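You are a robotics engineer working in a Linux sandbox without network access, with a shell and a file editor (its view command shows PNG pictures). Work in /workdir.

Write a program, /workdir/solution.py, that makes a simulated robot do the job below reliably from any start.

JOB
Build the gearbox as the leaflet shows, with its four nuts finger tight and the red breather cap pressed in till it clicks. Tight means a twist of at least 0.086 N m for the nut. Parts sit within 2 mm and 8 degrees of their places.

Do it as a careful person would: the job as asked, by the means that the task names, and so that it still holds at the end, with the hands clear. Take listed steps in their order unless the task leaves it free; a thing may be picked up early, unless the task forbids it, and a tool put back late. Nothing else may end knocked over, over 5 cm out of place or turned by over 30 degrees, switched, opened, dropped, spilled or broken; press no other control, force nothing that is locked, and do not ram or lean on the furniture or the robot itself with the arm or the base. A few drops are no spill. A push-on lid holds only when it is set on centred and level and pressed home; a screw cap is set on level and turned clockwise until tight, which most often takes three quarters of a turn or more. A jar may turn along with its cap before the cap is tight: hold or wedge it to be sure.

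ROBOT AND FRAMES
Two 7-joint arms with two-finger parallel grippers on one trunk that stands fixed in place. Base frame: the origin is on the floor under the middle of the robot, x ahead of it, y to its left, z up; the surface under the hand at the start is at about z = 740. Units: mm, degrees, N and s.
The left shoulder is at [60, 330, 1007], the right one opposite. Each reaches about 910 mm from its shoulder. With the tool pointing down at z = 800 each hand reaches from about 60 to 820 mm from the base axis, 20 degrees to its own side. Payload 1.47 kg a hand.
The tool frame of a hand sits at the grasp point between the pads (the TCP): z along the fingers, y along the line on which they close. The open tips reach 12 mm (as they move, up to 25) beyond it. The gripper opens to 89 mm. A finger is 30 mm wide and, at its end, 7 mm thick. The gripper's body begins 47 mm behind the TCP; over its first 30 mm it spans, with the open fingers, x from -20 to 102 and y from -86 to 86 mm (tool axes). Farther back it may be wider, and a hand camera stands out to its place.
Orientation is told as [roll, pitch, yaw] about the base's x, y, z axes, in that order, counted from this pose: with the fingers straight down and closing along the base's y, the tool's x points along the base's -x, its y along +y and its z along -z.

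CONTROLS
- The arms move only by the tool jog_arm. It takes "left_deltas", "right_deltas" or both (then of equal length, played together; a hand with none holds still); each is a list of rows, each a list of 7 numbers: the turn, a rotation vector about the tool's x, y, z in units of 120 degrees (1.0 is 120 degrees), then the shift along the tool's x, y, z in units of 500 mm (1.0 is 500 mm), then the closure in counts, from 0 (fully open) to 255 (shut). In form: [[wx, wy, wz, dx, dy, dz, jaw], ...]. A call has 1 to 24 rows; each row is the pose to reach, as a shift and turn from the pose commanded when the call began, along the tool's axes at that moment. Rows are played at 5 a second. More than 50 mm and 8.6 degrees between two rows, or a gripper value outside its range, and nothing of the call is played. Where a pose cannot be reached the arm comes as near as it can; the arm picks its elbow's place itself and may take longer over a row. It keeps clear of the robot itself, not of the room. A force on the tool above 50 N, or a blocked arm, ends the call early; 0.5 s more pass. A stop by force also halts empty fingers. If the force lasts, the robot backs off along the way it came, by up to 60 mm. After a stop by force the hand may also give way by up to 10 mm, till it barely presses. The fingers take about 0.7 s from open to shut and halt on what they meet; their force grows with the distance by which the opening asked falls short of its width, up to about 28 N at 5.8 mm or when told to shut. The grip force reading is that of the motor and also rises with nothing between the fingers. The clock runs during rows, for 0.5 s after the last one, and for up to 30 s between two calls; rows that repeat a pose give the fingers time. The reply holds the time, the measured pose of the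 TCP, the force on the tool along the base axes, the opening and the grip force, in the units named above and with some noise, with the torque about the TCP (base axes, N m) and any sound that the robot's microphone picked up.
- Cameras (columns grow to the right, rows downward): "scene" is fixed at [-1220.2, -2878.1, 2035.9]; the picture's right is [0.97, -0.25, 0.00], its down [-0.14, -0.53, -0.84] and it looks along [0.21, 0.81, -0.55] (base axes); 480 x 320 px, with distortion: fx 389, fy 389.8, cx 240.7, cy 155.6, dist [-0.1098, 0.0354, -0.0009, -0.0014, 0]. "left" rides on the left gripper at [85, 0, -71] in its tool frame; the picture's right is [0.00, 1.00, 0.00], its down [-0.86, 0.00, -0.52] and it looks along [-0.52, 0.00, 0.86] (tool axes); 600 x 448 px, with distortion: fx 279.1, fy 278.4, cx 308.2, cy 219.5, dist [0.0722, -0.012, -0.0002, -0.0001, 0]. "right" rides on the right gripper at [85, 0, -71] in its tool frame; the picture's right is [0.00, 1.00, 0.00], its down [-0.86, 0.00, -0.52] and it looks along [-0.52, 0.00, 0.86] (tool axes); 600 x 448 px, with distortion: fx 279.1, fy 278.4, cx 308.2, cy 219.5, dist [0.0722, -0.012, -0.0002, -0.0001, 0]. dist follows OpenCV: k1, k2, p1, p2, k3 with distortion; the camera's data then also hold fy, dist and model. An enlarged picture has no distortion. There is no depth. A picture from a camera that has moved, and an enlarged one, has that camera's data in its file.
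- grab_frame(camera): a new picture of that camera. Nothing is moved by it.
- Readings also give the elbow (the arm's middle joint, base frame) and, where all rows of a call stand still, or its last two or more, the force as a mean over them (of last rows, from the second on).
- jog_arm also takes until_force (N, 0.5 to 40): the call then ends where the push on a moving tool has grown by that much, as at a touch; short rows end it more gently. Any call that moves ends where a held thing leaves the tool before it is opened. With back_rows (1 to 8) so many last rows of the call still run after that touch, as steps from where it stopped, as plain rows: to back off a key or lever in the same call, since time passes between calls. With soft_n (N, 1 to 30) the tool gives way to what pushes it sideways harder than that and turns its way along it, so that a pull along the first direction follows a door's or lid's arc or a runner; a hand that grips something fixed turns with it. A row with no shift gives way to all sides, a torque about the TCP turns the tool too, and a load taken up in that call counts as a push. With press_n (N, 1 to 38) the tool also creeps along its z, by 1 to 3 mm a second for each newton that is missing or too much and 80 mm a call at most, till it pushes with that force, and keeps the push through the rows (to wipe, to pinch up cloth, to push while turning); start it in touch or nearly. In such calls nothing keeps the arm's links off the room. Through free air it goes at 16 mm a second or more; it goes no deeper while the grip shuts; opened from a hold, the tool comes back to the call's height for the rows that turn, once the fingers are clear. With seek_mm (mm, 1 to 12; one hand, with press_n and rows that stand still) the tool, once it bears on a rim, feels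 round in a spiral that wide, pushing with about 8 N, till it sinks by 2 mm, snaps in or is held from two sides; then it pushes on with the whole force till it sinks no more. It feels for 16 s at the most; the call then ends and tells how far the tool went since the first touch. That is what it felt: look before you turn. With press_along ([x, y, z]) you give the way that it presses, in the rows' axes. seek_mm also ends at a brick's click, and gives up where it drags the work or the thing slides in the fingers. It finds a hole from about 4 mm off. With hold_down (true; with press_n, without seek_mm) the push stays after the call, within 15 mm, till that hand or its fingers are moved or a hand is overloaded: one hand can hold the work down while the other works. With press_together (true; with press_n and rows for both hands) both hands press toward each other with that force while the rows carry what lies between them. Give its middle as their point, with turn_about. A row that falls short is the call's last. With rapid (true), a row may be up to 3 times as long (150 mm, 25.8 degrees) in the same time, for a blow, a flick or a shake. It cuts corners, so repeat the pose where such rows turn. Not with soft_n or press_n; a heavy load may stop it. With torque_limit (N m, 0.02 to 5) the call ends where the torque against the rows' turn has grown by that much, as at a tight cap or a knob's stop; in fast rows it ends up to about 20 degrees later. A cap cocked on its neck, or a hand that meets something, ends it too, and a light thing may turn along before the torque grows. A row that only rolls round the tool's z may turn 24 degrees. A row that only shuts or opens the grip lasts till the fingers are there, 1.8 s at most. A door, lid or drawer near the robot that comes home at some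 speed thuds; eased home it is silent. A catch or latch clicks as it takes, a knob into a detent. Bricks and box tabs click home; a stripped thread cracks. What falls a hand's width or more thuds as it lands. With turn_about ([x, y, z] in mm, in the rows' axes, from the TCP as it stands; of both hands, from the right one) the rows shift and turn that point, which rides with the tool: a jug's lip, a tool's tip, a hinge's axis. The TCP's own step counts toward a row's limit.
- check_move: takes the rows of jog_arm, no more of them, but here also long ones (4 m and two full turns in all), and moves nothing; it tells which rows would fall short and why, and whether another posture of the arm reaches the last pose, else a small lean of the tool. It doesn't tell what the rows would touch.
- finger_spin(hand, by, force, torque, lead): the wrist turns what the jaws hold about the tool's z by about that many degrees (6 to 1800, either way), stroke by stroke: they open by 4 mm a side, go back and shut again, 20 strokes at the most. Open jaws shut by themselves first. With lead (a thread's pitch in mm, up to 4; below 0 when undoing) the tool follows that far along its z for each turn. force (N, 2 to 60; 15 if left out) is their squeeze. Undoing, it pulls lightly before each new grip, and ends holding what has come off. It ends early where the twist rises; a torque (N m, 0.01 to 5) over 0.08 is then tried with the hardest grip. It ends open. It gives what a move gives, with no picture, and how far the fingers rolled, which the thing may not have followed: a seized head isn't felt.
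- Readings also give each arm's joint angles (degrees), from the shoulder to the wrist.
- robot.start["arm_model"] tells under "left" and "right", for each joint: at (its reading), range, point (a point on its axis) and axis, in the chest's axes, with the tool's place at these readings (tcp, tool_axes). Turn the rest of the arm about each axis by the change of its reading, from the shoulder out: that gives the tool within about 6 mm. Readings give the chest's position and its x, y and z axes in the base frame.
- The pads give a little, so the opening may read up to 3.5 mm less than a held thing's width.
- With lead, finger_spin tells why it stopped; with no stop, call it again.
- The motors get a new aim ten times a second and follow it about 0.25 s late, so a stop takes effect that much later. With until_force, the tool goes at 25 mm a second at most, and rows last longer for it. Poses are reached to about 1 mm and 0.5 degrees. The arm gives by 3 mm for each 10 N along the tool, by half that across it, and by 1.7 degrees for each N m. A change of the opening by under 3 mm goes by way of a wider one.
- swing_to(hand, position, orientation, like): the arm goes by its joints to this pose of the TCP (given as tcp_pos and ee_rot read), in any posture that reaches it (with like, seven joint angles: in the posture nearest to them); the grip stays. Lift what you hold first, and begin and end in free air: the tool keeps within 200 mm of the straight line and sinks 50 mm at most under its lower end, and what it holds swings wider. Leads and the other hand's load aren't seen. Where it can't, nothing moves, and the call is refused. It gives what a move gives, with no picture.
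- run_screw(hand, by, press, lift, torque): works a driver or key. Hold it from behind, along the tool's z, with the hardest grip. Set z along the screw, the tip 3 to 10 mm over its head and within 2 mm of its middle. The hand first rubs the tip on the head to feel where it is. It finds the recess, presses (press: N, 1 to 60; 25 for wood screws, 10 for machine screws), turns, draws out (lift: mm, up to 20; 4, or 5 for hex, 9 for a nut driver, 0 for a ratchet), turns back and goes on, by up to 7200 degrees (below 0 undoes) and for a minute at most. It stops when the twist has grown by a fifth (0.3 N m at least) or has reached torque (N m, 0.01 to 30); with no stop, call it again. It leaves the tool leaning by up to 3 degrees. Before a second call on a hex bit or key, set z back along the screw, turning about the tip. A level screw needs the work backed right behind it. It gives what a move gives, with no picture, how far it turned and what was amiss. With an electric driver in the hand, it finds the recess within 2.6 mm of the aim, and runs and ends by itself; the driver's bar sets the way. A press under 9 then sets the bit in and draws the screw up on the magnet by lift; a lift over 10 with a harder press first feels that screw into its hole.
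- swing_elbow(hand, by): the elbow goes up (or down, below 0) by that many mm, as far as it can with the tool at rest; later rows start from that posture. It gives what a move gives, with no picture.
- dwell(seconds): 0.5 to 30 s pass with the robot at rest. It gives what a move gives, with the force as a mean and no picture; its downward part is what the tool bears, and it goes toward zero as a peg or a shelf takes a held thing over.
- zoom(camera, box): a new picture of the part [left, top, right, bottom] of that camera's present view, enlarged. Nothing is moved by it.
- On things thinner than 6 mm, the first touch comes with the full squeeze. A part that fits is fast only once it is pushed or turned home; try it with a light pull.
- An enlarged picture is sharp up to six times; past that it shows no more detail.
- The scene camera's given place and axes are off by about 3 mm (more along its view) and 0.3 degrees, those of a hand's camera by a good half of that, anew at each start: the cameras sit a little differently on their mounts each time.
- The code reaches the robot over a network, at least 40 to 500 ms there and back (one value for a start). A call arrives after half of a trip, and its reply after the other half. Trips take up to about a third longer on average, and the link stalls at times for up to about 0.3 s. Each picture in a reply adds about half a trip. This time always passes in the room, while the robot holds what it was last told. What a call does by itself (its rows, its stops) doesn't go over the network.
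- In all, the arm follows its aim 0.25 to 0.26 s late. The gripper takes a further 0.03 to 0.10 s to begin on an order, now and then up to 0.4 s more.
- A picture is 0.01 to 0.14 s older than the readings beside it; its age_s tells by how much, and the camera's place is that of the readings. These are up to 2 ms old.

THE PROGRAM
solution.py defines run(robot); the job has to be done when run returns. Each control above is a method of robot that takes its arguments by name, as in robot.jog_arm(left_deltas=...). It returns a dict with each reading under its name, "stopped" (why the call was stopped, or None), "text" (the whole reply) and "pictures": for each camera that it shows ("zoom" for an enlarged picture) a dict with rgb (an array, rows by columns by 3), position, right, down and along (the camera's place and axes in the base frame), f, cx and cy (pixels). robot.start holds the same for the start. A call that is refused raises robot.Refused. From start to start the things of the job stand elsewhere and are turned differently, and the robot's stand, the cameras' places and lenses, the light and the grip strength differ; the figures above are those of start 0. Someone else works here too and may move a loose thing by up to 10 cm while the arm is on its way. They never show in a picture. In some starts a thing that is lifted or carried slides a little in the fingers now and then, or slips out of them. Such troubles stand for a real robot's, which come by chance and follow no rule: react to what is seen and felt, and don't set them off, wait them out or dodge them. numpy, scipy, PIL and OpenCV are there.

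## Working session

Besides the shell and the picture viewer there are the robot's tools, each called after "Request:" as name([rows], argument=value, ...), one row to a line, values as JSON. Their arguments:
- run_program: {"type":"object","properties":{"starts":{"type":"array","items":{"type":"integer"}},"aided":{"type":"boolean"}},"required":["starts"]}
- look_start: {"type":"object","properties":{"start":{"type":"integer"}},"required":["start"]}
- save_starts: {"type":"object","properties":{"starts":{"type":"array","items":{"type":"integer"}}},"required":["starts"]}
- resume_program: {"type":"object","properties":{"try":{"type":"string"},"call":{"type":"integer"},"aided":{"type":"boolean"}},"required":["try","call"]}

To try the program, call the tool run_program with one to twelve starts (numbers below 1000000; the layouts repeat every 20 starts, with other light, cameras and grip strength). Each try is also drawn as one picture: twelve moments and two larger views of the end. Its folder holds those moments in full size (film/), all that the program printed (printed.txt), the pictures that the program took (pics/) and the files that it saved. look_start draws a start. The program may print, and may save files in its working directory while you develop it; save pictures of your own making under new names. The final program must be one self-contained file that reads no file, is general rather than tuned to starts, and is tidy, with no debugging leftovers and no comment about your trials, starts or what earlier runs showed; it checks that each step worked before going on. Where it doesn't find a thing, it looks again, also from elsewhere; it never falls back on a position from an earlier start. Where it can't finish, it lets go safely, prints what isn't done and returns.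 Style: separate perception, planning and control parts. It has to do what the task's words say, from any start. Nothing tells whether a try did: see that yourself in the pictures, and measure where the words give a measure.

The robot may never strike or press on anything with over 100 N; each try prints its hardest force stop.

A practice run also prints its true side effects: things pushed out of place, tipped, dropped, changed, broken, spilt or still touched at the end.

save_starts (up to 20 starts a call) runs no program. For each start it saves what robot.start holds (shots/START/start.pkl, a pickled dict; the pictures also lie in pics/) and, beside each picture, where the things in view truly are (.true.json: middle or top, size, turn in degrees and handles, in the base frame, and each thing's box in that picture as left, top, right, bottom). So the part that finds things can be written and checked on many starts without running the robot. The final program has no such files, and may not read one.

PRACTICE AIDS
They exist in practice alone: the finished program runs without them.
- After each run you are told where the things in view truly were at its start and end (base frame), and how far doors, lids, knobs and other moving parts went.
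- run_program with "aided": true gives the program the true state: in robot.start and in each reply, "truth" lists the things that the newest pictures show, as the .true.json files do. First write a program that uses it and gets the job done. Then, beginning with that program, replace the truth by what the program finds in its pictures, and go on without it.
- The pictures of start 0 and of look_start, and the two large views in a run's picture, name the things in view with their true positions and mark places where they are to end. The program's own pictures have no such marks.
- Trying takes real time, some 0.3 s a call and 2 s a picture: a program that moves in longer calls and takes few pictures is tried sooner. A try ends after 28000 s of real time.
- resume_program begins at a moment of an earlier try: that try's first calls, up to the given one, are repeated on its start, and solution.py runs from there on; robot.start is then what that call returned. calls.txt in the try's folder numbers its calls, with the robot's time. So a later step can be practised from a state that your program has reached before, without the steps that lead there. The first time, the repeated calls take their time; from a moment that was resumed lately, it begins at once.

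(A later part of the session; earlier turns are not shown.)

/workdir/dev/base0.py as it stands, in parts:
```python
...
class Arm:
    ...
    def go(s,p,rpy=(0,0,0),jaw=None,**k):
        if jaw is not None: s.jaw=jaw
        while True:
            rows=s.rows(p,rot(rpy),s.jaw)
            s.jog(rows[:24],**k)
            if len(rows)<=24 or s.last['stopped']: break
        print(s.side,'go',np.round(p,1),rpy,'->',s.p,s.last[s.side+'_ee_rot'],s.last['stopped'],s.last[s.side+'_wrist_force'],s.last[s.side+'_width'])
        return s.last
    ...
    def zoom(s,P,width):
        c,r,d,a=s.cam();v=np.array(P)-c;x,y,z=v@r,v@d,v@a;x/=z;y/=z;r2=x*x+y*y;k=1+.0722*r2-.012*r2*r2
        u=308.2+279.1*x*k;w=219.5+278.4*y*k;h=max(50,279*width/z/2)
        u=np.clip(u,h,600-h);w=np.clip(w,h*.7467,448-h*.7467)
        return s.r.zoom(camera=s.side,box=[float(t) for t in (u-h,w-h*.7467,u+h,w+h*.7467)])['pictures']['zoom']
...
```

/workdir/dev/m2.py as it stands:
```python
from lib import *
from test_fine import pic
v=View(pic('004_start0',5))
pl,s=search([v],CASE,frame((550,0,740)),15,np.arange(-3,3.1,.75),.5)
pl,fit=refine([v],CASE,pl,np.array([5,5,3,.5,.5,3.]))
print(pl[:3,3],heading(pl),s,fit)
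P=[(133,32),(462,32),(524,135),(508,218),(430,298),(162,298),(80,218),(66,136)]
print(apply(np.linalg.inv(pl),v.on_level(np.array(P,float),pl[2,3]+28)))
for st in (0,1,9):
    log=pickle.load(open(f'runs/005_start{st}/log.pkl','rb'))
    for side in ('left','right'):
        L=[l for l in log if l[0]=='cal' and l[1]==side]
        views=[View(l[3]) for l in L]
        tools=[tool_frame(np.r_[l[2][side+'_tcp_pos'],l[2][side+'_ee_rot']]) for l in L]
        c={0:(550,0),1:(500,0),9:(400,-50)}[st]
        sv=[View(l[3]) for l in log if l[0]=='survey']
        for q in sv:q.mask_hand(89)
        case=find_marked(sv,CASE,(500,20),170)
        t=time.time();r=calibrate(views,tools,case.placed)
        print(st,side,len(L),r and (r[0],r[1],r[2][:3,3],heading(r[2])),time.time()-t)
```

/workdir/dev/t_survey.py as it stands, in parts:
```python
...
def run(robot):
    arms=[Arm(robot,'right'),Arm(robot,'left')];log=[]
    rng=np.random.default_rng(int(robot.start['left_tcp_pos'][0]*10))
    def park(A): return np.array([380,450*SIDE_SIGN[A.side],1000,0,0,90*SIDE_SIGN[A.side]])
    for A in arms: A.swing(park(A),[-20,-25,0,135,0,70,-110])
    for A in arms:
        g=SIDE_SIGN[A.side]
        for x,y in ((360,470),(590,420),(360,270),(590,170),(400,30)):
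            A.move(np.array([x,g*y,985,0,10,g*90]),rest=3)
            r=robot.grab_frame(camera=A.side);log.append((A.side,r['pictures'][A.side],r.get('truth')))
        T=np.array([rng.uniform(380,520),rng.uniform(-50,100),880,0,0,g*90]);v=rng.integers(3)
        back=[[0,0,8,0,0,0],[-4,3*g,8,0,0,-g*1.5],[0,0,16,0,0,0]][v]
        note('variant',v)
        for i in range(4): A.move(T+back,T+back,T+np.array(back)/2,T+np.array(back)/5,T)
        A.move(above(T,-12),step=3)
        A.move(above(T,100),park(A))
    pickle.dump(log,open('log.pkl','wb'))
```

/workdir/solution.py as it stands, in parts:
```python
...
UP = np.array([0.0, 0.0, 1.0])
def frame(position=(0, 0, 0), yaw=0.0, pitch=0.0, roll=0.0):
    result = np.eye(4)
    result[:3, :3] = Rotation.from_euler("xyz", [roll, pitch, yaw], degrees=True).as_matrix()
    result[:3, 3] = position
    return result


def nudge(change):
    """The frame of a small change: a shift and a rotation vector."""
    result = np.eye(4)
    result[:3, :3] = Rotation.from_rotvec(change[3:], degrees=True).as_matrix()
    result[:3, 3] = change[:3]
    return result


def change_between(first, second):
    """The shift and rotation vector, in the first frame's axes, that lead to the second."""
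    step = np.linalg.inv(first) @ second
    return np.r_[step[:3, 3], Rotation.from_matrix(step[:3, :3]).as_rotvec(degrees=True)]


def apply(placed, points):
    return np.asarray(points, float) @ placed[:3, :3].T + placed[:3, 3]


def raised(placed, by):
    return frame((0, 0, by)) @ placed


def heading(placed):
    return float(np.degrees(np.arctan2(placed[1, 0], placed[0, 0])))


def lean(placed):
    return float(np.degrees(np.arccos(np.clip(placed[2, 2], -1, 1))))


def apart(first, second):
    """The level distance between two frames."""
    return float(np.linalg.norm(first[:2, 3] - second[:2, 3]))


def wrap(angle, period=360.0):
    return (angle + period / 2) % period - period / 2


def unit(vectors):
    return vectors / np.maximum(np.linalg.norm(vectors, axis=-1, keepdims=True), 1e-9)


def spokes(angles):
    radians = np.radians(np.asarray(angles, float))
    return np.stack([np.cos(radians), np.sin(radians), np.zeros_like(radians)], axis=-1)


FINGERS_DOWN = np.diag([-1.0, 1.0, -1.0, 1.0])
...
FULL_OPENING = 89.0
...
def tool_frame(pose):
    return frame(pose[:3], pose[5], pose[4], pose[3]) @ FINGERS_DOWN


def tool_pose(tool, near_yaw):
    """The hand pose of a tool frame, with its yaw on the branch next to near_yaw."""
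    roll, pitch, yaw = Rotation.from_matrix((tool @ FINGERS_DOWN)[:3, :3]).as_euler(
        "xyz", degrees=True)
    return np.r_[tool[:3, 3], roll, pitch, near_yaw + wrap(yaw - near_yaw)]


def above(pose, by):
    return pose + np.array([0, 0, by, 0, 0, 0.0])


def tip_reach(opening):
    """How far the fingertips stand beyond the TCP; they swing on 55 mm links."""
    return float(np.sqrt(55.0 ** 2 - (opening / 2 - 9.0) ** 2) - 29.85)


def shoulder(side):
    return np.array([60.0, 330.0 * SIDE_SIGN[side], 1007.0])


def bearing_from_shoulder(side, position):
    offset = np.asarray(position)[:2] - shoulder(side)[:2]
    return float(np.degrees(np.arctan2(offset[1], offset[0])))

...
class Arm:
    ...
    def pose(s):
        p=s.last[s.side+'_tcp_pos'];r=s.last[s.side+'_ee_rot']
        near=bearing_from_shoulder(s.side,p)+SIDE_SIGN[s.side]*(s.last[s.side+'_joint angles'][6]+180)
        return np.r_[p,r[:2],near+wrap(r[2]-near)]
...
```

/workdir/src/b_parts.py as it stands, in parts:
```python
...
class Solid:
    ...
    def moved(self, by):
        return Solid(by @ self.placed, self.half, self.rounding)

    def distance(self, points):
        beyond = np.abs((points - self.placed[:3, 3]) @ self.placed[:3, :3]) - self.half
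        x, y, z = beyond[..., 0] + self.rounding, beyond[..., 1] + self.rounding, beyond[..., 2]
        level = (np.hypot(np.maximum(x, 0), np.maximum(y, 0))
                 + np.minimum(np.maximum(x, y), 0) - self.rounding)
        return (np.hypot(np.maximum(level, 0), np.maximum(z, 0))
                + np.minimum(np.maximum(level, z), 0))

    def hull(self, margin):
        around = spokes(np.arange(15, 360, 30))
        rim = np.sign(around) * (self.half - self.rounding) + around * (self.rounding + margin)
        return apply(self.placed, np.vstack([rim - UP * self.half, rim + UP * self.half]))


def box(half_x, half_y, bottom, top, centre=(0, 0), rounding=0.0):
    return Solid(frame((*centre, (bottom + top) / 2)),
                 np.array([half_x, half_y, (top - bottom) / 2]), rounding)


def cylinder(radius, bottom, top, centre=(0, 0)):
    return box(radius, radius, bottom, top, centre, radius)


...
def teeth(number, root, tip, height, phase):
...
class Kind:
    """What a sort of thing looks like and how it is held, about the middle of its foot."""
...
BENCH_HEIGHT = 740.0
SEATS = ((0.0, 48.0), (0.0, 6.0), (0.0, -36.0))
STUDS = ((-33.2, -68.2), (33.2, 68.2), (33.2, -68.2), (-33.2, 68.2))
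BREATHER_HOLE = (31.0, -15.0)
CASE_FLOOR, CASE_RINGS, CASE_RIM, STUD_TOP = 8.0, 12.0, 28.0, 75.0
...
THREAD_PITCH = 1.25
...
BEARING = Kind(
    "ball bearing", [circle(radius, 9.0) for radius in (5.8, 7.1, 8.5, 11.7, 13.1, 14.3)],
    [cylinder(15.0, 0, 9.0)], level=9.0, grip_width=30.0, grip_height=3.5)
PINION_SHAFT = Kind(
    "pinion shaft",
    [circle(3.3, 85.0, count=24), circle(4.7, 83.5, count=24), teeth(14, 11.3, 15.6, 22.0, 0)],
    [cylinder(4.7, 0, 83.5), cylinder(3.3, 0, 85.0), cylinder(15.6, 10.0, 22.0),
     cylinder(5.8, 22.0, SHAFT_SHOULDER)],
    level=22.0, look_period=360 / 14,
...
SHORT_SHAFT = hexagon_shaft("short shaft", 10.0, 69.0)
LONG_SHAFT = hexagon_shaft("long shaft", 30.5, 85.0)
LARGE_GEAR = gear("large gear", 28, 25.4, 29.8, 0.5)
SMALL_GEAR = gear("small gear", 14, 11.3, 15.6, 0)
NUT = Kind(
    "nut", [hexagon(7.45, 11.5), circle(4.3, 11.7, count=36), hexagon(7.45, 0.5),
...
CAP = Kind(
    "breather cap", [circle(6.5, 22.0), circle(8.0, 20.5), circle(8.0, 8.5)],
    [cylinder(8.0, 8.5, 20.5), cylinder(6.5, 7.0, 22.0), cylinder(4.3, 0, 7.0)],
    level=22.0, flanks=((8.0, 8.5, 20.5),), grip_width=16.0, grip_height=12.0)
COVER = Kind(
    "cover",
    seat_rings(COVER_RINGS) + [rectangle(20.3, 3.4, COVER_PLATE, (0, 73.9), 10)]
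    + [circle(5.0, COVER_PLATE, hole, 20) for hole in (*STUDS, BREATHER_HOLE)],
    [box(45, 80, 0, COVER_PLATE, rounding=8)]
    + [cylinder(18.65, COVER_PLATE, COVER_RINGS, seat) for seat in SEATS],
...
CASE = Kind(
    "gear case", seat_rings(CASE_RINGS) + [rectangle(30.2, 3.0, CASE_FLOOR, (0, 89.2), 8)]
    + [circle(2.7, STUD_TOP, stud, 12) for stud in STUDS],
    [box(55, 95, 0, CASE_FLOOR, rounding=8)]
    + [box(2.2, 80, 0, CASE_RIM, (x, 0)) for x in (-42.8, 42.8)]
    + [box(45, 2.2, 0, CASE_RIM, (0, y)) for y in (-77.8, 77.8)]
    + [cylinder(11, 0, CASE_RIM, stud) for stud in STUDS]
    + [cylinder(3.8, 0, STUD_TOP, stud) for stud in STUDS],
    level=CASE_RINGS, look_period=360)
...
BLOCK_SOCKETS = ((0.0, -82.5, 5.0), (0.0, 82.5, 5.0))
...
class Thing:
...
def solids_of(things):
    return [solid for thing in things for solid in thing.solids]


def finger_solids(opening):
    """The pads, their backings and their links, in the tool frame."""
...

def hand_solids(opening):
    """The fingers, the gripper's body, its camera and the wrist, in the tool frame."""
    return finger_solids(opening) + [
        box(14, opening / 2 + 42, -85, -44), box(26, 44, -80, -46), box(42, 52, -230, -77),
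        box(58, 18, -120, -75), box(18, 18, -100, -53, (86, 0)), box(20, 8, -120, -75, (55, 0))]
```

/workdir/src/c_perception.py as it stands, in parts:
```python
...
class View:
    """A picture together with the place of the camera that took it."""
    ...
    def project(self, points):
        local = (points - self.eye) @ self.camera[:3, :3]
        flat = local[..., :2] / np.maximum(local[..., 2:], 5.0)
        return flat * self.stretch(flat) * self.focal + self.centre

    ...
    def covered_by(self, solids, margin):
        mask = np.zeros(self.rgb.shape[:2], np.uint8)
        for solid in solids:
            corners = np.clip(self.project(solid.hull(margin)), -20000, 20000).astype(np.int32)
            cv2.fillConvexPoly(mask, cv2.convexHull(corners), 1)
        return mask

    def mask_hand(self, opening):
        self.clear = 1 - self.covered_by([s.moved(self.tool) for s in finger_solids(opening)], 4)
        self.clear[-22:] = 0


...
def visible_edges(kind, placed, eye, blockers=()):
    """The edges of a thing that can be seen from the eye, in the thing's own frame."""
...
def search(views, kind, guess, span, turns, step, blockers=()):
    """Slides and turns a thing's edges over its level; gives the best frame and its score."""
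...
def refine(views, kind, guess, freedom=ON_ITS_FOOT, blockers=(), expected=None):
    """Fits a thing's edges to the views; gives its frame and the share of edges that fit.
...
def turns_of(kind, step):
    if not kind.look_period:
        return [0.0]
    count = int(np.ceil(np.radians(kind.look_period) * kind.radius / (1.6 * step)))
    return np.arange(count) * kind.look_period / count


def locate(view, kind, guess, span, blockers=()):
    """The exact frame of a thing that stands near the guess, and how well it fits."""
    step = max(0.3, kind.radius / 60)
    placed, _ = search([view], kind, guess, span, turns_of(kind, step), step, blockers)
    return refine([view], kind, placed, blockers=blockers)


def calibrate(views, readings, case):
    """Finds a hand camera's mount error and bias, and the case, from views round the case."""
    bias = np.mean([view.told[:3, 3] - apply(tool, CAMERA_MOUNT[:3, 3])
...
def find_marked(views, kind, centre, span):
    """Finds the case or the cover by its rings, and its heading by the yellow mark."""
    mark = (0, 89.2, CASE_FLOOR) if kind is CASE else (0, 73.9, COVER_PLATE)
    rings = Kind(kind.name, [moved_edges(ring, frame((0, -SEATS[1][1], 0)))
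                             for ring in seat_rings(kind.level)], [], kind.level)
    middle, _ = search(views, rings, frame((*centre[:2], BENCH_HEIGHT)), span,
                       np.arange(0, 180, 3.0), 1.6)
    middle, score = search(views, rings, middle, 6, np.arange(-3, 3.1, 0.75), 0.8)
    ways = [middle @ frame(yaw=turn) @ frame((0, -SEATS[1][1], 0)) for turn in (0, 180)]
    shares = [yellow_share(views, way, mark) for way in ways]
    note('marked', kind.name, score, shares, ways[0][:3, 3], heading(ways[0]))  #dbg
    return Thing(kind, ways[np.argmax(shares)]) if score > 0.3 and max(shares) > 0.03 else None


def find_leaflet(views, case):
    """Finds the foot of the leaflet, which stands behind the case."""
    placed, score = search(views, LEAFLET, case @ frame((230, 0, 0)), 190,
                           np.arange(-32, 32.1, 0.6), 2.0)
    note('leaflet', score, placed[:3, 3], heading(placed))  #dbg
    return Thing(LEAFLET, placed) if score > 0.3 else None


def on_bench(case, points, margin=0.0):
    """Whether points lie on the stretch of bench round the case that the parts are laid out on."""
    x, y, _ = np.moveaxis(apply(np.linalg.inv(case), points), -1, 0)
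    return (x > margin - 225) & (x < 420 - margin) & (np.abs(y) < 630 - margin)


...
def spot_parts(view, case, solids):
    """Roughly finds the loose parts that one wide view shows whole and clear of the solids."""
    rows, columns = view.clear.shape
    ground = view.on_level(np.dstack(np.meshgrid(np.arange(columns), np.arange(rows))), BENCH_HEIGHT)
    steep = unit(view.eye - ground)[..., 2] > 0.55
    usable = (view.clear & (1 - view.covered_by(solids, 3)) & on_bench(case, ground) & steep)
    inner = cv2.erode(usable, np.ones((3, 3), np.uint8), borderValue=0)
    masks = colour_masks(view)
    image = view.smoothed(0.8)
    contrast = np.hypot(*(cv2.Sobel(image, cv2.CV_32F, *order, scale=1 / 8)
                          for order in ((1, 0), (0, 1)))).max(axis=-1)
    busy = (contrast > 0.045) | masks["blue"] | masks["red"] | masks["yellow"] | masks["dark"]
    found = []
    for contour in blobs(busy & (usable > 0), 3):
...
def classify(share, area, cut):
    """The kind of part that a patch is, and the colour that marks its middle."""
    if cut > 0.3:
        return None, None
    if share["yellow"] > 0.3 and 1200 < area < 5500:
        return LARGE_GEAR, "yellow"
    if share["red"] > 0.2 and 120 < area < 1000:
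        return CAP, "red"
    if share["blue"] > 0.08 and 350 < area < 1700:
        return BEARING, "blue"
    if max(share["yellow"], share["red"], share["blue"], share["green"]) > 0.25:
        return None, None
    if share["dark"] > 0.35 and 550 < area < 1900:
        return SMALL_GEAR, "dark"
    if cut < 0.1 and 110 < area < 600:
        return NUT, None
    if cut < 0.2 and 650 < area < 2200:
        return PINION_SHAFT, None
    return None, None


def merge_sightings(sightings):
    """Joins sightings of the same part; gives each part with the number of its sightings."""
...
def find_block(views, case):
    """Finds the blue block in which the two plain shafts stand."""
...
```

```bash
cd /workdir && python3 - <<'EOF'
import re
p='src/b_parts.py';s=open(p).read()
s=s.replace("""    + [cylinder(11, 0, CASE_RIM, stud) for stud in STUDS]
""","""    + [box(15, 7, 0, CASE_RIM).moved(frame((31.7 * x, 67.7 * y, 0), -41.8 * x * y))
       for x, y in np.sign(STUDS)]
""")
s=s.replace("""        return apply(self.placed, np.vstack([rim - UP * self.half, rim + UP * self.half]))
""","""        return apply(self.placed, np.vstack([rim - UP * self.half, rim + UP * self.half]))

    def skin(self, spacing):
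        \"\"\"Points all over the surface of the box round this solid.\"\"\"
        ticks = [np.linspace(-1, 1, int(np.ceil(2 * half / spacing)) + 1) for half in self.half]
        grid = np.stack(np.meshgrid(*ticks), -1).reshape(-1, 3)
        return apply(self.placed, grid[np.abs(grid).max(axis=1) == 1] * self.half)
""")
s=s.replace("grip_width=30.0, grip_height=3.5","grip_width=30.0, grip_height=3.0")
s=s.replace("""        box(14, opening / 2 + 42, -85, -44), box(26, 44, -80, -46), box(42, 52, -230, -77),
        box(58, 18, -120, -75), box(18, 18, -100, -53, (86, 0)), box(20, 8, -120, -75, (55, 0))]
""","""        box(14, opening / 2 + 42, -85, -44), box(26, 44, -80, -46), box(42, 52, -230, -77),
        box(58, 18, -120, -75), box(18, 18, -100, -53, (86, 0)), box(20, 8, -120, -75, (55, 0))]
""").replace('''def hand_solids(opening):
    """The fingers, the gripper's body, its camera and the wrist, in the tool frame."""
    return finger_solids(opening) + [
''','''def body_solids(opening):
    """The knuckles, the gripper's body, its camera and the wrist, in the tool frame."""
    return [
''')
open(p,'w').write(s)

p='src/c_perception.py';s=open(p).read()
s=s.replace("""    def mask_hand(self, opening):
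        self.clear = 1 - self.covered_by([s.moved(self.tool) for s in finger_solids(opening)], 4)
        self.clear[-22:] = 0
""","""    def mask_hand(self, opening, margin):
        fingers = [solid.moved(self.tool) for solid in finger_solids(opening)]
        self.clear = 1 - self.covered_by(fingers, margin)
        self.clear[max(int(self.centre[1] + 0.73 * self.focal[1]), 0):] = 0
        return self
""")
s=s.replace("""    step = max(0.3, kind.radius / 60)
    placed, _ = search([view], kind, guess, span, turns_of(kind, step), step, blockers)
    return refine([view], kind, placed, blockers=blockers)
""","""    step = max(0.3, kind.radius / 60)
    alike = round(kind.look_period / kind.period) if kind.period else 1
    starts = [search([view], kind, guess, span, turns, step, blockers)[0]
              for turns in np.array_split(turns_of(kind, step), alike)]
    return max((refine([view], kind, start, blockers=blockers) for start in starts),
               key=lambda found: found[1])
""")
s=s.replace("        return [0.0]\n    count = int(np.ceil(np.radians","        return np.zeros(1)\n    count = int(np.ceil(np.radians")
s=s.replace("(x > margin - 225)","(x > margin - 212)").replace("view.covered_by(solids, 3)","view.covered_by(solids, 6)").replace('share["dark"] > 0.35','share["dark"] > 0.2')
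s=s.replace("ways[0][:3, 3], heading(ways[0]))","ways[np.argmax(shares)][:3, 3], heading(ways[np.argmax(shares)]))")
open(p,'w').write(s)
for p in ('dev/test_survey.py','dev/m2.py'):
    s=open(p).read().replace('mask_hand(89)','mask_hand(89,4)');open(p,'w').write(s)
EOF
cat > src/d_planning.py <<'EOF'


# ======================================================================================
# Planning
# ======================================================================================

TRAVEL_HEIGHT = BENCH_HEIGHT + 112.0    # clear of every part, wherever it may have been put
PICK_PLAY, RELEASE_PLAY = 12.0, 4.0     # how much wider than a part the fingers stand
REACH = 628.0                           # from the shoulder to the wrist's middle joint


class Bench:
    """What is known to stand on the bench."""

    def __init__(self, case):
        self.case = case
        self.furniture = []
        self.loose = []
        self.fitted = []

    def solids(self, but=None):
        things = [self.case] + self.furniture + self.loose + self.fitted
        return solids_of(thing for thing in things if thing is not but)

    def spot(self, point, height, yaw=0.0):
        """A frame over a point of the case."""
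        return self.case.placed @ frame((*point, height), yaw)


class Shape:
    """The outer points of a hand and of what it holds, in the tool frame."""

    def __init__(self, opening, held=None):
        load = held.solids if held else []
        self.points = np.vstack([solid.skin(5) for solid in finger_solids(opening)]
                                + [solid.skin(14) for solid in body_solids(opening) + load])

    def gaps(self, pose, solids):
        """How near the shape comes to each of the solids that are close by."""
        points = apply(tool_frame(pose), self.points)
        gaps = [30.0]
        for solid in solids:
            extent = np.abs(solid.placed[:3, :3]) @ solid.half + 30
            near = points[(np.abs(points - solid.placed[:3, 3]) < extent).all(axis=1)]
            if len(near):
                gaps.append(solid.distance(near).min())
        return np.array(gaps)

    def hovering(self, pose):
        """The pose straight above this one in which all of the shape is at travel height."""
        return above(pose, TRAVEL_HEIGHT - apply(tool_frame(pose), self.points)[:, 2].min())


def easy_yaw(side, position):
    """The yaw in the middle of what the wrist can do over this place."""
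    return bearing_from_shoulder(side, position) + 135.0 * SIDE_SIGN[side]


def hand_pose(side, tool):
    return tool_pose(tool, easy_yaw(side, tool[:3, 3]))


def strain(side, pose):
    """How awkward a pose is for an arm; infinite where it is out of reach."""
    axis = tool_frame(pose)[:3, 2]
    flange = pose[:3] - 247.0 * axis - shoulder(side)
    stretch = np.linalg.norm(flange - 76.0 * unit(flange - (flange @ axis) * axis))
    twist = abs(pose[5] - easy_yaw(side, pose))
    if stretch > REACH or twist > 140:
        return np.inf
    return (twist / 80) ** 4 + ((stretch - 400) / 200) ** 4 + stretch / 200


def pose_cost(side, pose, shape, solids):
    cost = max(strain(side, pose), strain(side, shape.hovering(pose)))
    if np.isinf(cost):
        return cost
    gaps = shape.gaps(pose, solids)
    return cost + np.sum(30 * np.exp(-gaps / 3)) if gaps.min() > 0 else np.inf


def grip_frame(kind, turn, tilt):
    """The tool's frame in that of the part; tilted pads take it near their lower corner."""
    rise = 8.0 * abs(np.sin(np.radians(tilt)))
    return (frame((0, 0, kind.grip_height + rise), turn, tilt) @ FINGERS_DOWN
            @ frame((7.0 * np.sign(tilt), 0, -tip_reach(kind.grip_width))))


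def grips_of(kind, tilts):
    """The ways to take a part: hexagons by their flats, the cover across its middle boss."""
    middle = frame((*SEATS[1], 0)) if kind is COVER else frame()
    if kind is COVER:
        turns = [across + off for across in (90, 270) for off in (0, -12, 12)]
    elif kind in (NUT, SHORT_SHAFT, LONG_SHAFT):
        turns = range(0, 360, 60)
    else:
        turns = range(0, 360, 10)
    return [middle @ grip_frame(kind, turn, tilt) for turn in turns for tilt in tilts]


def turned(placed, step):
    return [placed @ frame(yaw=turn) for turn in np.arange(0, 359, step)]


def best_placing(side, kind, grip, goals, solids):
    """Of goals that are as good as each other, the one that suits the hand best, and its cost."""
    shape = Shape(kind.grip_width + RELEASE_PLAY)
    costs = [pose_cost(side, hand_pose(side, goal @ grip), shape, solids) for goal in goals]
    return goals[int(np.argmin(costs))], min(costs)


@dataclass
class Transfer:
    """How a part gets to one of its goals: by which hand and in which grip."""
    side: str
    grip: np.ndarray
    goals: list
    cost: float


def plan_transfer(bench, thing, goals, tilts=(0,), placed=None):
    placed = thing.placed if placed is None else placed
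    solids, shape = bench.solids(but=thing), Shape(thing.kind.grip_width + PICK_PLAY)
    picks = [(pose_cost(side, hand_pose(side, placed @ grip), shape, solids)
              + lean(placed @ grip @ FINGERS_DOWN) / 4, side, grip)
             for side in SIDE_SIGN for grip in grips_of(thing.kind, tilts)]
    plans = []
    for cost, side, grip in sorted(picks, key=lambda pick: pick[0]):
        if np.isinf(cost) or len(plans) >= 60 / len(goals):
            break
        cost += best_placing(side, thing.kind, grip, goals, solids)[1]
        if np.isfinite(cost):
            plans.append(Transfer(side, grip, goals, cost))
    return min(plans, key=lambda plan: plan.cost, default=None)


def free_spots(bench, thing):
    """Places on the bench with room for a part and the fingers, the handiest first."""
    grid = np.stack(np.meshgrid(np.arange(280, 640, 20), np.arange(-400, 401, 20)), -1)
    points = np.c_[grid.reshape(-1, 2), np.full(grid.size // 2, BENCH_HEIGHT)]
    room = np.min([solid.distance(points + 5 * UP) for solid in bench.solids(but=thing)], axis=0)
    room -= thing.kind.radius * 1.15
    good = (room > 25) & on_bench(bench.case.placed, points, thing.kind.radius + 30)
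    costs = np.linalg.norm(points[:, :2] - (400, 0), axis=1) - 4 * np.minimum(room, 50)
    spots = []
    for point in points[good][np.argsort(costs[good])]:
        if all(apart(frame(point), spot) > 70 for spot in spots):
            spots.append(frame(point))
    return spots


def plan_relay(bench, thing, goals):
    """A transfer to a free place from which the part can go on to its goal with an upright hand."""
    for spot in free_spots(bench, thing)[:10]:
        stops = turned(spot, 30)
        if thing.kind is COVER:
            stops = [stop for stop in stops if plan_transfer(bench, thing, goals, placed=stop)]
        elif not plan_transfer(bench, thing, goals, placed=spot):
            continue
        plan = stops and plan_transfer(bench, thing, stops, (0, -8, 8, -16, 16, -24, 24))
        if plan:
            return plan
    return None


def steps_between(start, end, shift, turn):
    """How many steps of this shift and turn lie between two poses."""
    return max(np.linalg.norm(end[:3] - start[:3]) / shift,
               np.linalg.norm(end[3:] - start[3:]) / turn)


def plan_route(start, end, shape, solids):
    """Waypoints that lead up, across and down again, round or over what is in the way."""
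    floor = max(start[2], end[2], shape.hovering(start)[2], shape.hovering(end)[2])
    solids = [solid for solid in solids if solid.hull(0)[:, 2].max() > TRAVEL_HEIGHT - 15]
    best, widest = None, -np.inf
    for rise, retreat in ((0, 0), (0, 60), (50, 0), (50, 60), (50, 130), (120, 60), (200, 60)):
        first, last = (above(pose, floor + rise - pose[2]) for pose in (start, end))
        route = [first, last]
        if retreat:
            front = max(start[0], end[0]) - 2 * retreat
            route[1:1] = [np.r_[min(pose[0], front), pose[1:5], yaw] for pose, yaw in (
                (first, first[5]), (last, last[5]))]
        gap = min(shape.gaps(pose, solids).min() for a, b in zip(route, route[1:])
                  for pose in np.linspace(a, b, int(steps_between(a, b, 25, 12)) + 2))
        if gap > widest:
            best, widest = route + [end], gap
        if gap > 20:
            break
    return best


def meshing_goals(kind, shaft, height, mate=None):
    """The frames in which a gear goes onto its shaft's hexagon and between its mate's teeth."""
    seat = frame((*shaft.position[:2], BENCH_HEIGHT + height))
    if mate is None:
        return turned(seat @ frame(yaw=heading(shaft.placed)), 60)
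    offset = shaft.position - mate.position
    toward = np.degrees(np.arctan2(offset[1], offset[0]))
    (number, phase), (mate_number, mate_phase) = TEETH[kind], TEETH[mate.kind]
    mate_at = (toward - heading(mate.placed)) * mate_number / 360 - mate_phase
    yaws = toward + 180 - (0.5 - mate_at + phase + np.arange(number)) * 360 / number
    return [seat @ frame(yaw=yaw) for yaw in yaws
            if abs(wrap(yaw - heading(shaft.placed), 60)) < 3]
EOF
python3 - <<'EOF'
p='/workdir/src/b_parts.py';s=open(p).read()
s=s.replace('''NUT = Kind(''','''TEETH = {PINION_SHAFT: (14, 0.0), SMALL_GEAR: (14, 0.0), LARGE_GEAR: (28, 0.5)}  # number, phase
NUT = Kind(''')
open(p,'w').write(s)
EOF
cat > src/e_control.py <<'EOF'


# ======================================================================================
# Control
# ======================================================================================

class Setback(Exception):
    """A step went wrong in a way that another attempt may mend."""


class Arm:
    """One arm with its gripper and its camera."""

    PARKED_JOINTS = [-20.0, -25.0, 0.0, 135.0, 0.0, 70.0, -110.0]

    def __init__(self, robot, side):
        self.robot, self.side = robot, side
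        self.reading = robot.start
        self.lens = View(robot.start["pictures"][side])
        self.mount_error, self.bias = np.zeros(6), np.zeros(3)
        self.aim, self.fixes = self.pose, 1     # the commanded pose, and the readings behind it
        self.jaw = 0.0
        self.held = None                        # the thing in the fingers, in the tool frame
        self.parked = False

    def read(self, name):
        return np.array(self.reading[f"{self.side}_{name}"], float)

    @property
    def pose(self):
        position, angles = self.read("tcp_pos"), self.read("ee_rot")
        near = (bearing_from_shoulder(self.side, position)
                + SIDE_SIGN[self.side] * (self.read("joint angles")[6] + 180))
        return np.r_[position, angles[:2], near + wrap(angles[2] - near)]

    @property
    def tool(self):
        return tool_frame(self.pose)

    @property
    def opening(self):
        return float(self.read("width"))

    @property
    def shape(self):
        return Shape(self.opening, self.held)

    def play(self, poses, **options):
        """Sends the poses as the rows of one call; tells whether they were all played."""
        base = tool_frame(self.aim)
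        changes = [change_between(base, tool_frame(pose)) for pose in poses]
        rows = [np.r_[change[3:] / 120, change[:3] / 500, self.jaw].tolist() for change in changes]
        self.reading = self.robot.jog_arm(**{f"{self.side}_deltas": rows}, **options)
        self.parked = False
        stopped = self.reading["stopped"]
        if "press_n" in options or (stopped and "as was asked" not in stopped):
            self.lose_aim()
        elif stopped:
            way = np.linspace(self.aim, poses[-1], 1000)
            self.aim = way[np.argmin(np.linalg.norm(way - self.pose, axis=1))]
        else:
            self.aim = poses[-1]
        return not stopped

    def lose_aim(self):
        self.aim, self.fixes = self.pose, 0

    def move(self, *waypoints, pace=40.0):
        """Goes through free air; each leg starts and ends softly."""
        poses, start = [], self.aim
        for end in waypoints:
            steps = steps_between(start, end, pace, 8.0)
            if steps > 0.002:
                speeds = np.r_[0.3, 0.7, np.ones(int(max(np.ceil(steps - 2), 0))), 0.7, 0.3]
                speeds = speeds if steps > 0.3 else np.ones(1)
                poses += [start + (end - start) * t for t in np.cumsum(speeds) / speeds.sum()]
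            start = end
        poses += [start] * 2
        for chunk in np.array_split(np.array(poses), np.ceil(len(poses) / 21)):
            if not self.play(chunk):
                raise Setback(f"the {self.side} arm was stopped: {self.reading['stopped']}")
        miss = self.pose - self.aim
        note('move', self.side, self.aim, 'miss', miss)  #dbg
        if np.abs(miss).max() > 5 and self.fixes:
            self.lose_aim()
            raise Setback(f"the {self.side} arm fell short of its pose")
        self.fixes += 1
        self.aim = self.aim + miss / min(self.fixes, 5)

    def travel(self, pose, solids):
        self.move(*plan_route(self.aim, pose, self.shape, solids))

    def feel_to(self, pose, force, pace=5.0):
        """Goes straight to a pose unless it meets something; tells whether it got there."""
        count = int(np.ceil(steps_between(self.aim, pose, pace, 3.0)))
        poses = np.linspace(self.aim, pose, int(np.clip(count, 1, 22)) + 1)[1:]
        return self.play([*poses, pose, pose], until_force=force)

    def press(self, force, rows=4, **options):
        self.play([self.aim] * rows, press_n=force, **options)

    def rise(self):
        """Goes straight up to travel height, slowly at first."""
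        top = self.shape.hovering(self.aim)
        if top[2] > self.aim[2]:
            self.move(top, pace=20.0)

    def open_to(self, opening):
        self.jaw = float(np.clip(255 * (1 - opening / FULL_OPENING), 0, 255))
        self.play([self.aim] * 2)

    def spin(self, by, **options):
        self.reading = self.robot.finger_spin(hand=self.side, by=by, **options)
        self.jaw = 255 * (1 - self.opening / FULL_OPENING)
        self.lose_aim()

    def park(self):
        if self.parked:
            return
        self.rise()
        sign = SIDE_SIGN[self.side]
        pose = np.array([380.0, 450.0 * sign, 1000.0, 0.0, 0.0, 90.0 * sign])
        self.reading = self.robot.swing_to(hand=self.side, position=pose[:3].tolist(),
                                           orientation=pose[3:].tolist(), like=self.PARKED_JOINTS)
        self.aim, self.fixes, self.parked = pose, 3, True

    def view_from(self, picture, margin):
        width = self.held.kind.grip_width if self.held else self.opening
        return View(picture, self.mount_error, self.bias).mask_hand(width, margin)

    def wide_view(self):
        return self.view_from(self.robot.grab_frame(camera=self.side)["pictures"][self.side], 4)

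    def close_view(self, solids, margin):
        """An enlarged picture that takes in these solids."""
        corners = np.vstack([solid.hull(margin) for solid in solids])
        pixels = self.lens.project(apply(self.lens.tool @ np.linalg.inv(self.tool), corners))
        whole = np.array(self.lens.clear.shape[::-1])
        low, high = np.clip(pixels.min(axis=0), 0, whole), np.clip(pixels.max(axis=0), 0, whole)
        size = whole * max(((high - low) / whole).max(), 1 / 6)
        corner = np.clip((low + high - size) / 2, 0, whole - size)
        window = np.round(np.r_[corner, corner + size]).astype(int).tolist()
        return self.view_from(self.robot.zoom(camera=self.side, box=window)["pictures"]["zoom"], 0.4)
EOF
cat > src/f_job.py <<'EOF'


# ======================================================================================
# The job
# ======================================================================================

GOOD_FIT = 0.4


class Job:
    def __init__(self, robot):
        self.arms = {side: Arm(robot, side) for side in SIDE_SIGN}
        self.bench = None

    def use(self, side):
        """Gives one arm the bench to itself."""
        for arm in self.arms.values():
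            if arm.side != side:
                arm.park()
        return self.arms[side]

    def survey(self):
        views = []
        for side, sign in SIDE_SIGN.items():
            arm = self.use(side)
            arm.park()
            arm.open_to(FULL_OPENING)
            for x, y in ((360, 470), (590, 400), (590, 110), (400, 30), (360, 270)):
                arm.move(np.array([x, sign * y, 985, 0, 10, sign * 90.0]))
                views.append(arm.wide_view())
        if self.bench is None:
            self.bench = Bench(find_marked(views, CASE, (500, 20), 170))
        bench, case = self.bench, self.bench.case.placed
        leaflet, block = find_leaflet(views, case), find_block(views, case)
        bench.furniture = [leaflet, block]
        bench.loose = [find_marked(views, COVER, (520, 100), 480)]
        bench.loose += [Thing(kind, block.placed @ frame(socket))
                        for kind, socket in zip((SHORT_SHAFT, LONG_SHAFT), BLOCK_SOCKETS)]
        sightings = [thing for view in views for thing in spot_parts(view, case, bench.solids())[0]]
        merged = merge_sightings(sightings)
        note('survey', [(t.kind.name, t.position[:2].round().tolist(), n) for t, n in merged])  #dbg
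        bench.loose += [thing for thing, _ in merged]

    def calibrate(self):
        cases = []
        for side, sign in SIDE_SIGN.items():
            arm, case = self.use(side), self.bench.case
            rings = [cylinder(19, 0, CASE_RINGS, seat).moved(case.placed) for seat in SEATS]
            views, tools = [], []
            for turn, back, height in ((-90, 0, 130), (0, -60, 130), (0, 85, 130), (0, 0, 230),
                                       (90, 0, 130)):
                yaw = easy_yaw(side, case.position) + sign * turn
                position = case.position + spokes(yaw) * back + UP * height
                arm.travel(np.r_[position, 0, 0, yaw], self.bench.solids())
                views.append(arm.close_view(rings, 12))
                tools.append(arm.tool)
            arm.mount_error, arm.bias, placed = calibrate(views, tools, case.placed)
            note('cal', side, arm.mount_error, arm.bias, placed[:3, 3], heading(placed))  #dbg
            cases.append(placed)
        self.bench.case.placed = cases[0] @ nudge(change_between(*cases) / 2)

    def inspect(self, arm, thing, span):
        view = arm.close_view(thing.solids, span)
        kinds = [thing.kind]
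        placed, fit = locate(view, thing.kind, thing.placed, span)
        note('inspect', thing.kind.name, placed[:3, 3], heading(placed), 'moved', placed[:3, 3] - thing.position, 'fit', fit)  #dbg
        snap(view, thing.kind, placed, 'inspect')  #dbg
        if fit < GOOD_FIT:
            self.bench.loose.remove(thing)
            raise Setback(f"the {thing.kind.name} is not where it was seen")
        thing.placed = placed

    def fetch(self, kind, goals):
        bench = self.bench
        things = [thing for thing in bench.loose if thing.kind is kind]
        thing = things[0]
        seen = False
        while True:
            plan = plan_transfer(bench, thing, goals) or plan_relay(bench, thing, goals)
            note('plan', kind.name, thing.position, plan.side, hand_pose(plan.side, thing.placed @ plan.grip), plan.cost, 'direct' if plan.goals is goals else 'RELAY')  #dbg
            arm = self.use(plan.side)
            arm.open_to(kind.grip_width + PICK_PLAY)
            pose = hand_pose(arm.side, thing.placed @ plan.grip)
            arm.travel(arm.shape.hovering(pose), bench.solids())
            if not seen:
                self.inspect(arm, thing, 14)
                seen = True
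                continue
            self.pick(arm, thing, pose)
            if plan.goals is goals:
                return arm
            goal = self.carry(arm, plan.goals, 0)
            arm.feel_to(hand_pose(arm.side, raised(goal, -1) @ np.linalg.inv(arm.held.placed)), 3, 2)
            thing = self.release(arm)
            bench.loose.insert(0, thing)
            seen = False

    def pick(self, arm, thing, pose):
        kind = thing.kind
        if not arm.feel_to(pose, 4):
            arm.rise()
            raise Setback(f"the fingers met something on the way to the {kind.name}")
        relative = np.linalg.inv(arm.tool) @ thing.placed
        arm.open_to(0)
        note('gripped', kind.name, arm.opening, arm.read('gripper_force'), arm.pose - pose)  #dbg
        if abs(arm.opening - kind.grip_width + 1) > 3:
            arm.open_to(kind.grip_width + PICK_PLAY)
            arm.rise()
            raise Setback(f"the fingers missed the {kind.name}")
        arm.held = Thing(kind, relative)
        self.bench.loose.remove(thing)
        arm.rise()

    def check_hold(self, arm):
        held = Thing(arm.held.kind, arm.tool @ arm.held.placed)
        view = arm.close_view(held.solids, 8)
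        expected = view.tool @ arm.held.placed
        guess, _ = search([view], held.kind, expected, 4, np.arange(-4, 4.1, 1), 0.3)
        placed, fit = refine([view], held.kind, guess, np.array([2, 2, 0.1, 1, 1, 10.0]), expected=expected)
        note('hold', held.kind.name, change_between(expected, placed), 'fit', fit, arm.opening)  #dbg
        snap(view, held.kind, placed, 'hold')  #dbg
        free, ffit = refine([view], held.kind, placed, np.array([5, 5, 5, 10, 10, 10.0]), expected=expected)  #dbg
        note('   free', change_between(expected, free), ffit)  #dbg
        if fit > GOOD_FIT:
            arm.held.placed = np.linalg.inv(view.tool) @ placed

    def carry(self, arm, goals, entry):
        solids = self.bench.solids()
        goal, _ = best_placing(arm.side, arm.held.kind, np.linalg.inv(arm.held.placed), goals, solids)
        pose = hand_pose(arm.side, goal @ np.linalg.inv(arm.held.placed))
        arm.travel(arm.shape.hovering(pose), solids)
        arm.feel_to(above(pose, entry + 12), 4)
        self.check_hold(arm)
        pose = hand_pose(arm.side, goal @ np.linalg.inv(arm.held.placed))
        arm.move(above(pose, entry + 5))
        return goal

    def release(self, arm):
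        thing = Thing(arm.held.kind, arm.tool @ arm.held.placed)
        arm.open_to(thing.kind.grip_width + RELEASE_PLAY)
        arm.held = None
        arm.rise()
        return thing

    def verify(self, arm, thing, home):
        view = arm.close_view(thing.solids, 8)
        blockers = self.bench.solids()
        guess, _ = search([view], thing.kind, home, 4, np.arange(-10, 10.1, 1) if thing.kind is not NUT else np.arange(-30, 30, 3), 0.3)
        placed, fit = refine([view], thing.kind, guess, np.array([0.3, 0.3, 5, 5, 5, 20.0]), expected=home)
        note('verify', thing.kind.name, change_between(home, placed), 'fit', fit)  #dbg
        snap(view, thing.kind, placed, 'verify')  #dbg
        thing.placed = frame(home[:3, 3], heading(placed))

    def fit(self, kind, goals, entry, drop=0.0):
        arm = self.fetch(kind, goals)
        goal = self.carry(arm, goals, entry)
        pose = hand_pose(arm.side, goal @ np.linalg.inv(arm.held.placed))
        for attempt in range(3):
            arm.feel_to(above(pose, -1.5), 6, 3)
            left = arm.pose[2] - pose[2]
            note('insert', kind.name, arm.pose - pose, arm.read('wrist_force'), arm.reading['stopped'])  #dbg
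            if left < 1.2 or kind is CAP:
                break
            arm.press(10, seek_mm=3)
            note('seek', arm.reading['text'])  #dbg
            pose = np.r_[arm.pose[:2], pose[2:]]
        if kind is NUT:
            for _ in range(4):
                arm.spin(1080, lead=THREAD_PITCH, torque=0.13)
                note('spin', arm.reading['text'])  #dbg
                if arm.reading['stopped'] or 'twist' in arm.reading['text']:
                    break
        if kind is CAP:
            arm.press(25, rows=10)
            note('press', arm.reading['text'])  #dbg
        thing = self.release(arm)
        self.verify(arm, thing, raised(goal, -drop))
        self.bench.fitted.append(thing)
        return thing

    def build(self):
        self.survey()
        self.calibrate()
        spot = self.bench.spot
        for seat in SEATS:
            self.fit(BEARING, turned(spot(seat, CASE_RINGS - 2.5), 10), 2.5, 1.5)
        pinion = self.fit(PINION_SHAFT, turned(spot(SEATS[0], 9, 90), 360 / 14), 8)
        short = self.fit(SHORT_SHAFT, turned(spot(SEATS[1], 9, 90), 60), 8)
        long = self.fit(LONG_SHAFT, turned(spot(SEATS[2], 9, 90), 60), 8)
        self.fit(LARGE_GEAR, meshing_goals(LARGE_GEAR, short, 19, pinion), 78 - 19)
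        small = self.fit(SMALL_GEAR, meshing_goals(SMALL_GEAR, short, 39.5), 78 - 39.5)
        self.fit(LARGE_GEAR, meshing_goals(LARGE_GEAR, long, 39.5, small), 94 - 39.5)
        self.fit(COVER, [spot((0, 0), CASE_RIM)], STUD_TOP - CASE_RIM)
        for seat, top in zip(SEATS, (94, 78, 94)):
            self.fit(BEARING, turned(spot(seat, 72.8), 10), top - 72.8, 5.6)
        for stud in STUDS:
            self.fit(NUT, turned(spot(stud, 74), 10), 1, 8)
        self.fit(CAP, turned(spot(BREATHER_HOLE, 59), 5), 7)
        for arm in self.arms.values():
            arm.park()


def run(robot):
    robot = Logged(robot)  #dbg
    Job(robot).build()
EOF
cat > dev/debug_head.py <<'EOF'
import pickle, time as _time
np.set_printoptions(suppress=True, precision=2, linewidth=220)
_LOG = open('log.txt', 'w')
DEBUG_BLOBS = None
_CALLS = [0, 0.0]
def note(*a):
    print(f'[{_CALLS[0]} {_CALLS[1]:.0f}s]', *[round(float(x), 2) if isinstance(x, (float, np.floating)) else x for x in a], file=_LOG, flush=True)
def snap(view, kind, placed, tag):
    im = view.rgb.copy()
    im[view.clear == 0] //= 2
    for u, v in view.project(apply(placed, visible_edges(kind, placed, view.eye)[:, :3])):
        if 0 <= u < im.shape[1] - 1 and 0 <= v < im.shape[0] - 1: im[int(v):int(v) + 2, int(u):int(u) + 2] = (0, 255, 0)
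    cv2.imwrite(f's{_CALLS[0]:03d}_{tag}_{kind.name.replace(" ", "")}.jpg', im[..., ::-1])
    with open('snaps.pkl', 'ab') as f:
        pickle.dump((_CALLS[0], tag, kind.name, placed, view.camera, view.tool), f)
class Logged:
    def __init__(self, robot):
        self._robot = robot; self.start = robot.start; self.Refused = robot.Refused
        self._file = open('replies.txt', 'w')
    def __getattr__(self, name):
        def call(**k):
            _CALLS[0] += 1
            r = getattr(self._robot, name)(**k)
            _CALLS[1] = r.get('clock', _CALLS[1])
            side = k.get('hand') or k.get('camera') or ('left' if 'left_deltas' in k else 'right')
            other = 'left' if side == 'right' else 'right'
            text = ' | '.join(l for l in r['text'].splitlines() if not l.startswith((other + '_', 'chest')))
            print(_CALLS[0], name, {a: (len(b), round(b[-1][-1])) if a.endswith('deltas') else b for a, b in k.items()}, text.replace(side + '_', ''), file=self._file, flush=True)
            return r
        return call
EOF
cat > dev/build.py <<'EOF'
import sys,glob
# build.py [final] [tail.py]
final='final' in sys.argv
src=''.join(open(f).read() for f in sorted(glob.glob('/workdir/src/*.py')))
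if final: src=''.join(l for l in src.splitlines(True) if not l.rstrip().endswith('#dbg'))
else: src+='\n\n'+open('/workdir/dev/debug_head.py').read()
for a in sys.argv[1:]:
    if a.endswith('.py'): src+='\n\n'+open(a).read()
compile(src,'solution.py','exec')
open('/workdir/solution.py','w').write(src)
print(len(src.splitlines()),'lines')
EOF
python3 dev/build.py; python3 dev/test_survey.py 2>&1 | cut -c1-260
```

```text
1320 lines
== start 4 [('gearbox cover', [580.0, 314.0], -174.0), ('shaft block', [327.0, 320.0], -92.0)]
marked gear case 0.8514891730414497 [np.float32(0.2), np.float32(0.0)] [500.08  49.2  740.  ] 0.7500000000000001
marked cover 0.8607383304172092 [np.float32(0.0), np.float32(0.22008929)] [579.63 313.77 740.  ] -84.00000000000001
leaflet 0.8389541625976562 [654.54  15.22 740.  ] -4.249999999999937
block 0.7541993141174317 [326.08 320.38 740.  ] -2.500000000000001
  FALSE nut [488.12 288.26 740.  ] 1
lar5:5.3 bal4:1.0 nut3:1.2 nut3:0.2 nut3:2.3 lar3:3.6 bal3:2.7 bal3:2.6 bal3:2.8 bal3:2.7 bre3:0.7 bal2:3.0 nut2:1.0 pin2:2.6 sma1:6.2
  MISSED [] 5.744237899780273
== start 7 [('gearbox cover', [620.0, 274.0], 81.0), ('shaft block', [429.0, 345.0], -95.0)]
marked gear case 0.7408021291097006 [np.float32(0.2), np.float32(0.0)] [548.72  49.2  740.  ] -0.7500000000000001
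marked cover 0.8683269288804796 [np.float32(0.21700613), np.float32(0.0)] [620.95 272.45 740.  ] 171.0
leaflet 0.4822953414916992 [789.55 -41.96 740.  ] 4.450000000000088
block 0.6764540195465087 [428.8  345.02 740.  ] -5.0
bal4:3.1 bre4:1.4 bal3:3.4 bal3:2.4 bal3:2.1 nut3:2.9 lar3:3.8 sma3:3.1 pin3:1.6 bal2:2.2 nut2:5.4 lar2:9.1 nut2:4.5 bal1:2.7
  MISSED [('nut', [742.0, 4.0, 746.0])] 5.727963924407959
== start 10 [('gearbox cover', [458.0, 248.0], 45.0)]
marked gear case 0.8178913858201768 [np.float32(0.2), np.float32(0.0)] [398.32  48.4  740.  ] -0.7500000000000001
marked cover 0.8259672058953179 [np.float32(0.3), np.float32(0.0)] [457.55 247.26 740.  ] 135.75
leaflet 0.7423206329345703 [611.32 123.62 740.  ] -2.7499999999999285
block 0.766087818145752 [299.2  339.26 740.  ] 7.499999999999999
sma5:1.4 lar4:5.8 bal4:4.3 bal4:6.3 bal3:4.5 lar3:3.0 bal3:4.5 nut3:2.2 pin3:2.4 bal2:4.0 nut2:3.3 bal2:3.7 nut2:2.7 nut1:4.8 bre1:2.6
  MISSED [] 5.452866554260254
== start 13 [('gearbox cover', [469.0, 202.0], 133.0), ('gear case', [400.0, -50.0], -90.0)]
marked gear case 0.743894894917806 [np.float32(0.3), np.float32(0.0)] [398.4 -50.  740. ] 0.0
marked cover 0.812766604953342 [np.float32(0.0), np.float32(0.3)] [470.65 201.05 740.  ] -138.00000000000003
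leaflet 0.7185184478759765 [618.4  66.  740. ] -6.199999999999939
block 0.7385465621948242 [290.86 180.37 740.  ] 9.499999999999998
  FALSE breather cap [253.59 315.7  740.  ] 2
nut5:4.0 bal4:4.0 nut4:3.4 bal4:4.6 bal4:4.6 nut3:3.4 bal3:3.6 bal3:4.0 nut3:1.6 lar3:4.4 sma3:4.6 bal3:1.3 pin2:5.5 lar1:1.0
  MISSED [] 5.67515754699707
== start 15 [('gearbox cover', [678.0, 280.0], 95.0), ('shaft block', [507.0, 242.0], -90.0)]
marked gear case 0.6533232794867622 [np.float32(0.1), np.float32(0.0)] [599.28 -46.8  740.  ] 0.7500000000000001
marked cover 0.708171632554796 [np.float32(0.0), np.float32(0.2)] [678.66 278.69 740.  ] -174.75000000000003
leaflet 0.5040607833862305 [ 842.51 -139.62  740.  ] 7.150000000000092
block 0.595106554031372 [508.45 239.67 740.  ] 1.0
  FALSE nut [617.57 309.78 740.  ] 1
bal4:4.1 lar4:6.6 bal3:3.5 sma3:6.7 bal3:3.0 bal3:3.0 bal3:3.2 pin3:0.9 bre3:3.1 bal2:3.4 nut2:3.8 nut2:6.9 nut2:6.4 nut1:3.4
  MISSED [('large gear', [752.0, -14.0, 750.0])] 5.747115850448608
== start 17 [('gearbox cover', [658.0, 441.0], -83.0), ('shaft block', [503.0, 387.0], -122.0)]
marked gear case 0.762904167175293 [np.float32(0.2), np.float32(0.0)] [599.84  97.2  740.  ] -1.5000000000000002
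marked cover 0.8277889357672797 [np.float32(0.26542968), np.float32(0.0)] [659.9  438.85 740.  ] 7.500000000000001
leaflet 0.6785753631591797 [789.82 170.25 740.  ] -12.499999999999948
block 0.7661584377288818 [504.09 383.62 740.  ] -32.5
  FALSE nut [602.86 398.81 740.  ] 2
  FALSE pinion shaft [ 381.18 -387.93  740.  ] 1
  FALSE small gear [ 388.6  -287.86  740.  ] 1
  FALSE nut [600.2  448.67 740.  ] 1
sma4:3.6 bre4:3.4 bal3:1.6 nut3:3.6 bal3:0.8 bal3:1.0 nut3:3.0 nut3:0.8 nut3:2.5 bal3:2.1 bal3:1.1 pin3:2.5 lar2:2.6 lar1:7.9 bal1:1.5
  MISSED [] 5.883703708648682
large gear 27 [1768.86    0.      0.      0.46    0.      0.  ] [3196.58    0.      0.      0.77    0.02    0.08]
nut 60 [215.28   0.     0.     0.     0.     0.  ] [323.59   0.     0.     0.     0.     0.11]
ball bearing 97 [747.07   0.21   0.     0.     0.     0.  ] [985.39   0.35   0.     0.     0.     0.03]
none 16 [2.23 0.   0.   0.   0.   0.  ] [894.76   0.     0.46   0.     0.     0.  ]
breather cap 12 [352.35   0.     0.34   0.     0.     0.  ] [626.24   0.     0.62   0.     0.     0.  ]
pinion shaft 18 [3.53 0.   0.   0.   0.   0.  ] [1961.33    0.      0.      0.      0.      0.07]
small gear 12 [1002.84    0.      0.      0.      0.      0.27] [1119.27    0.      0.      0.      0.      0.69]
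```

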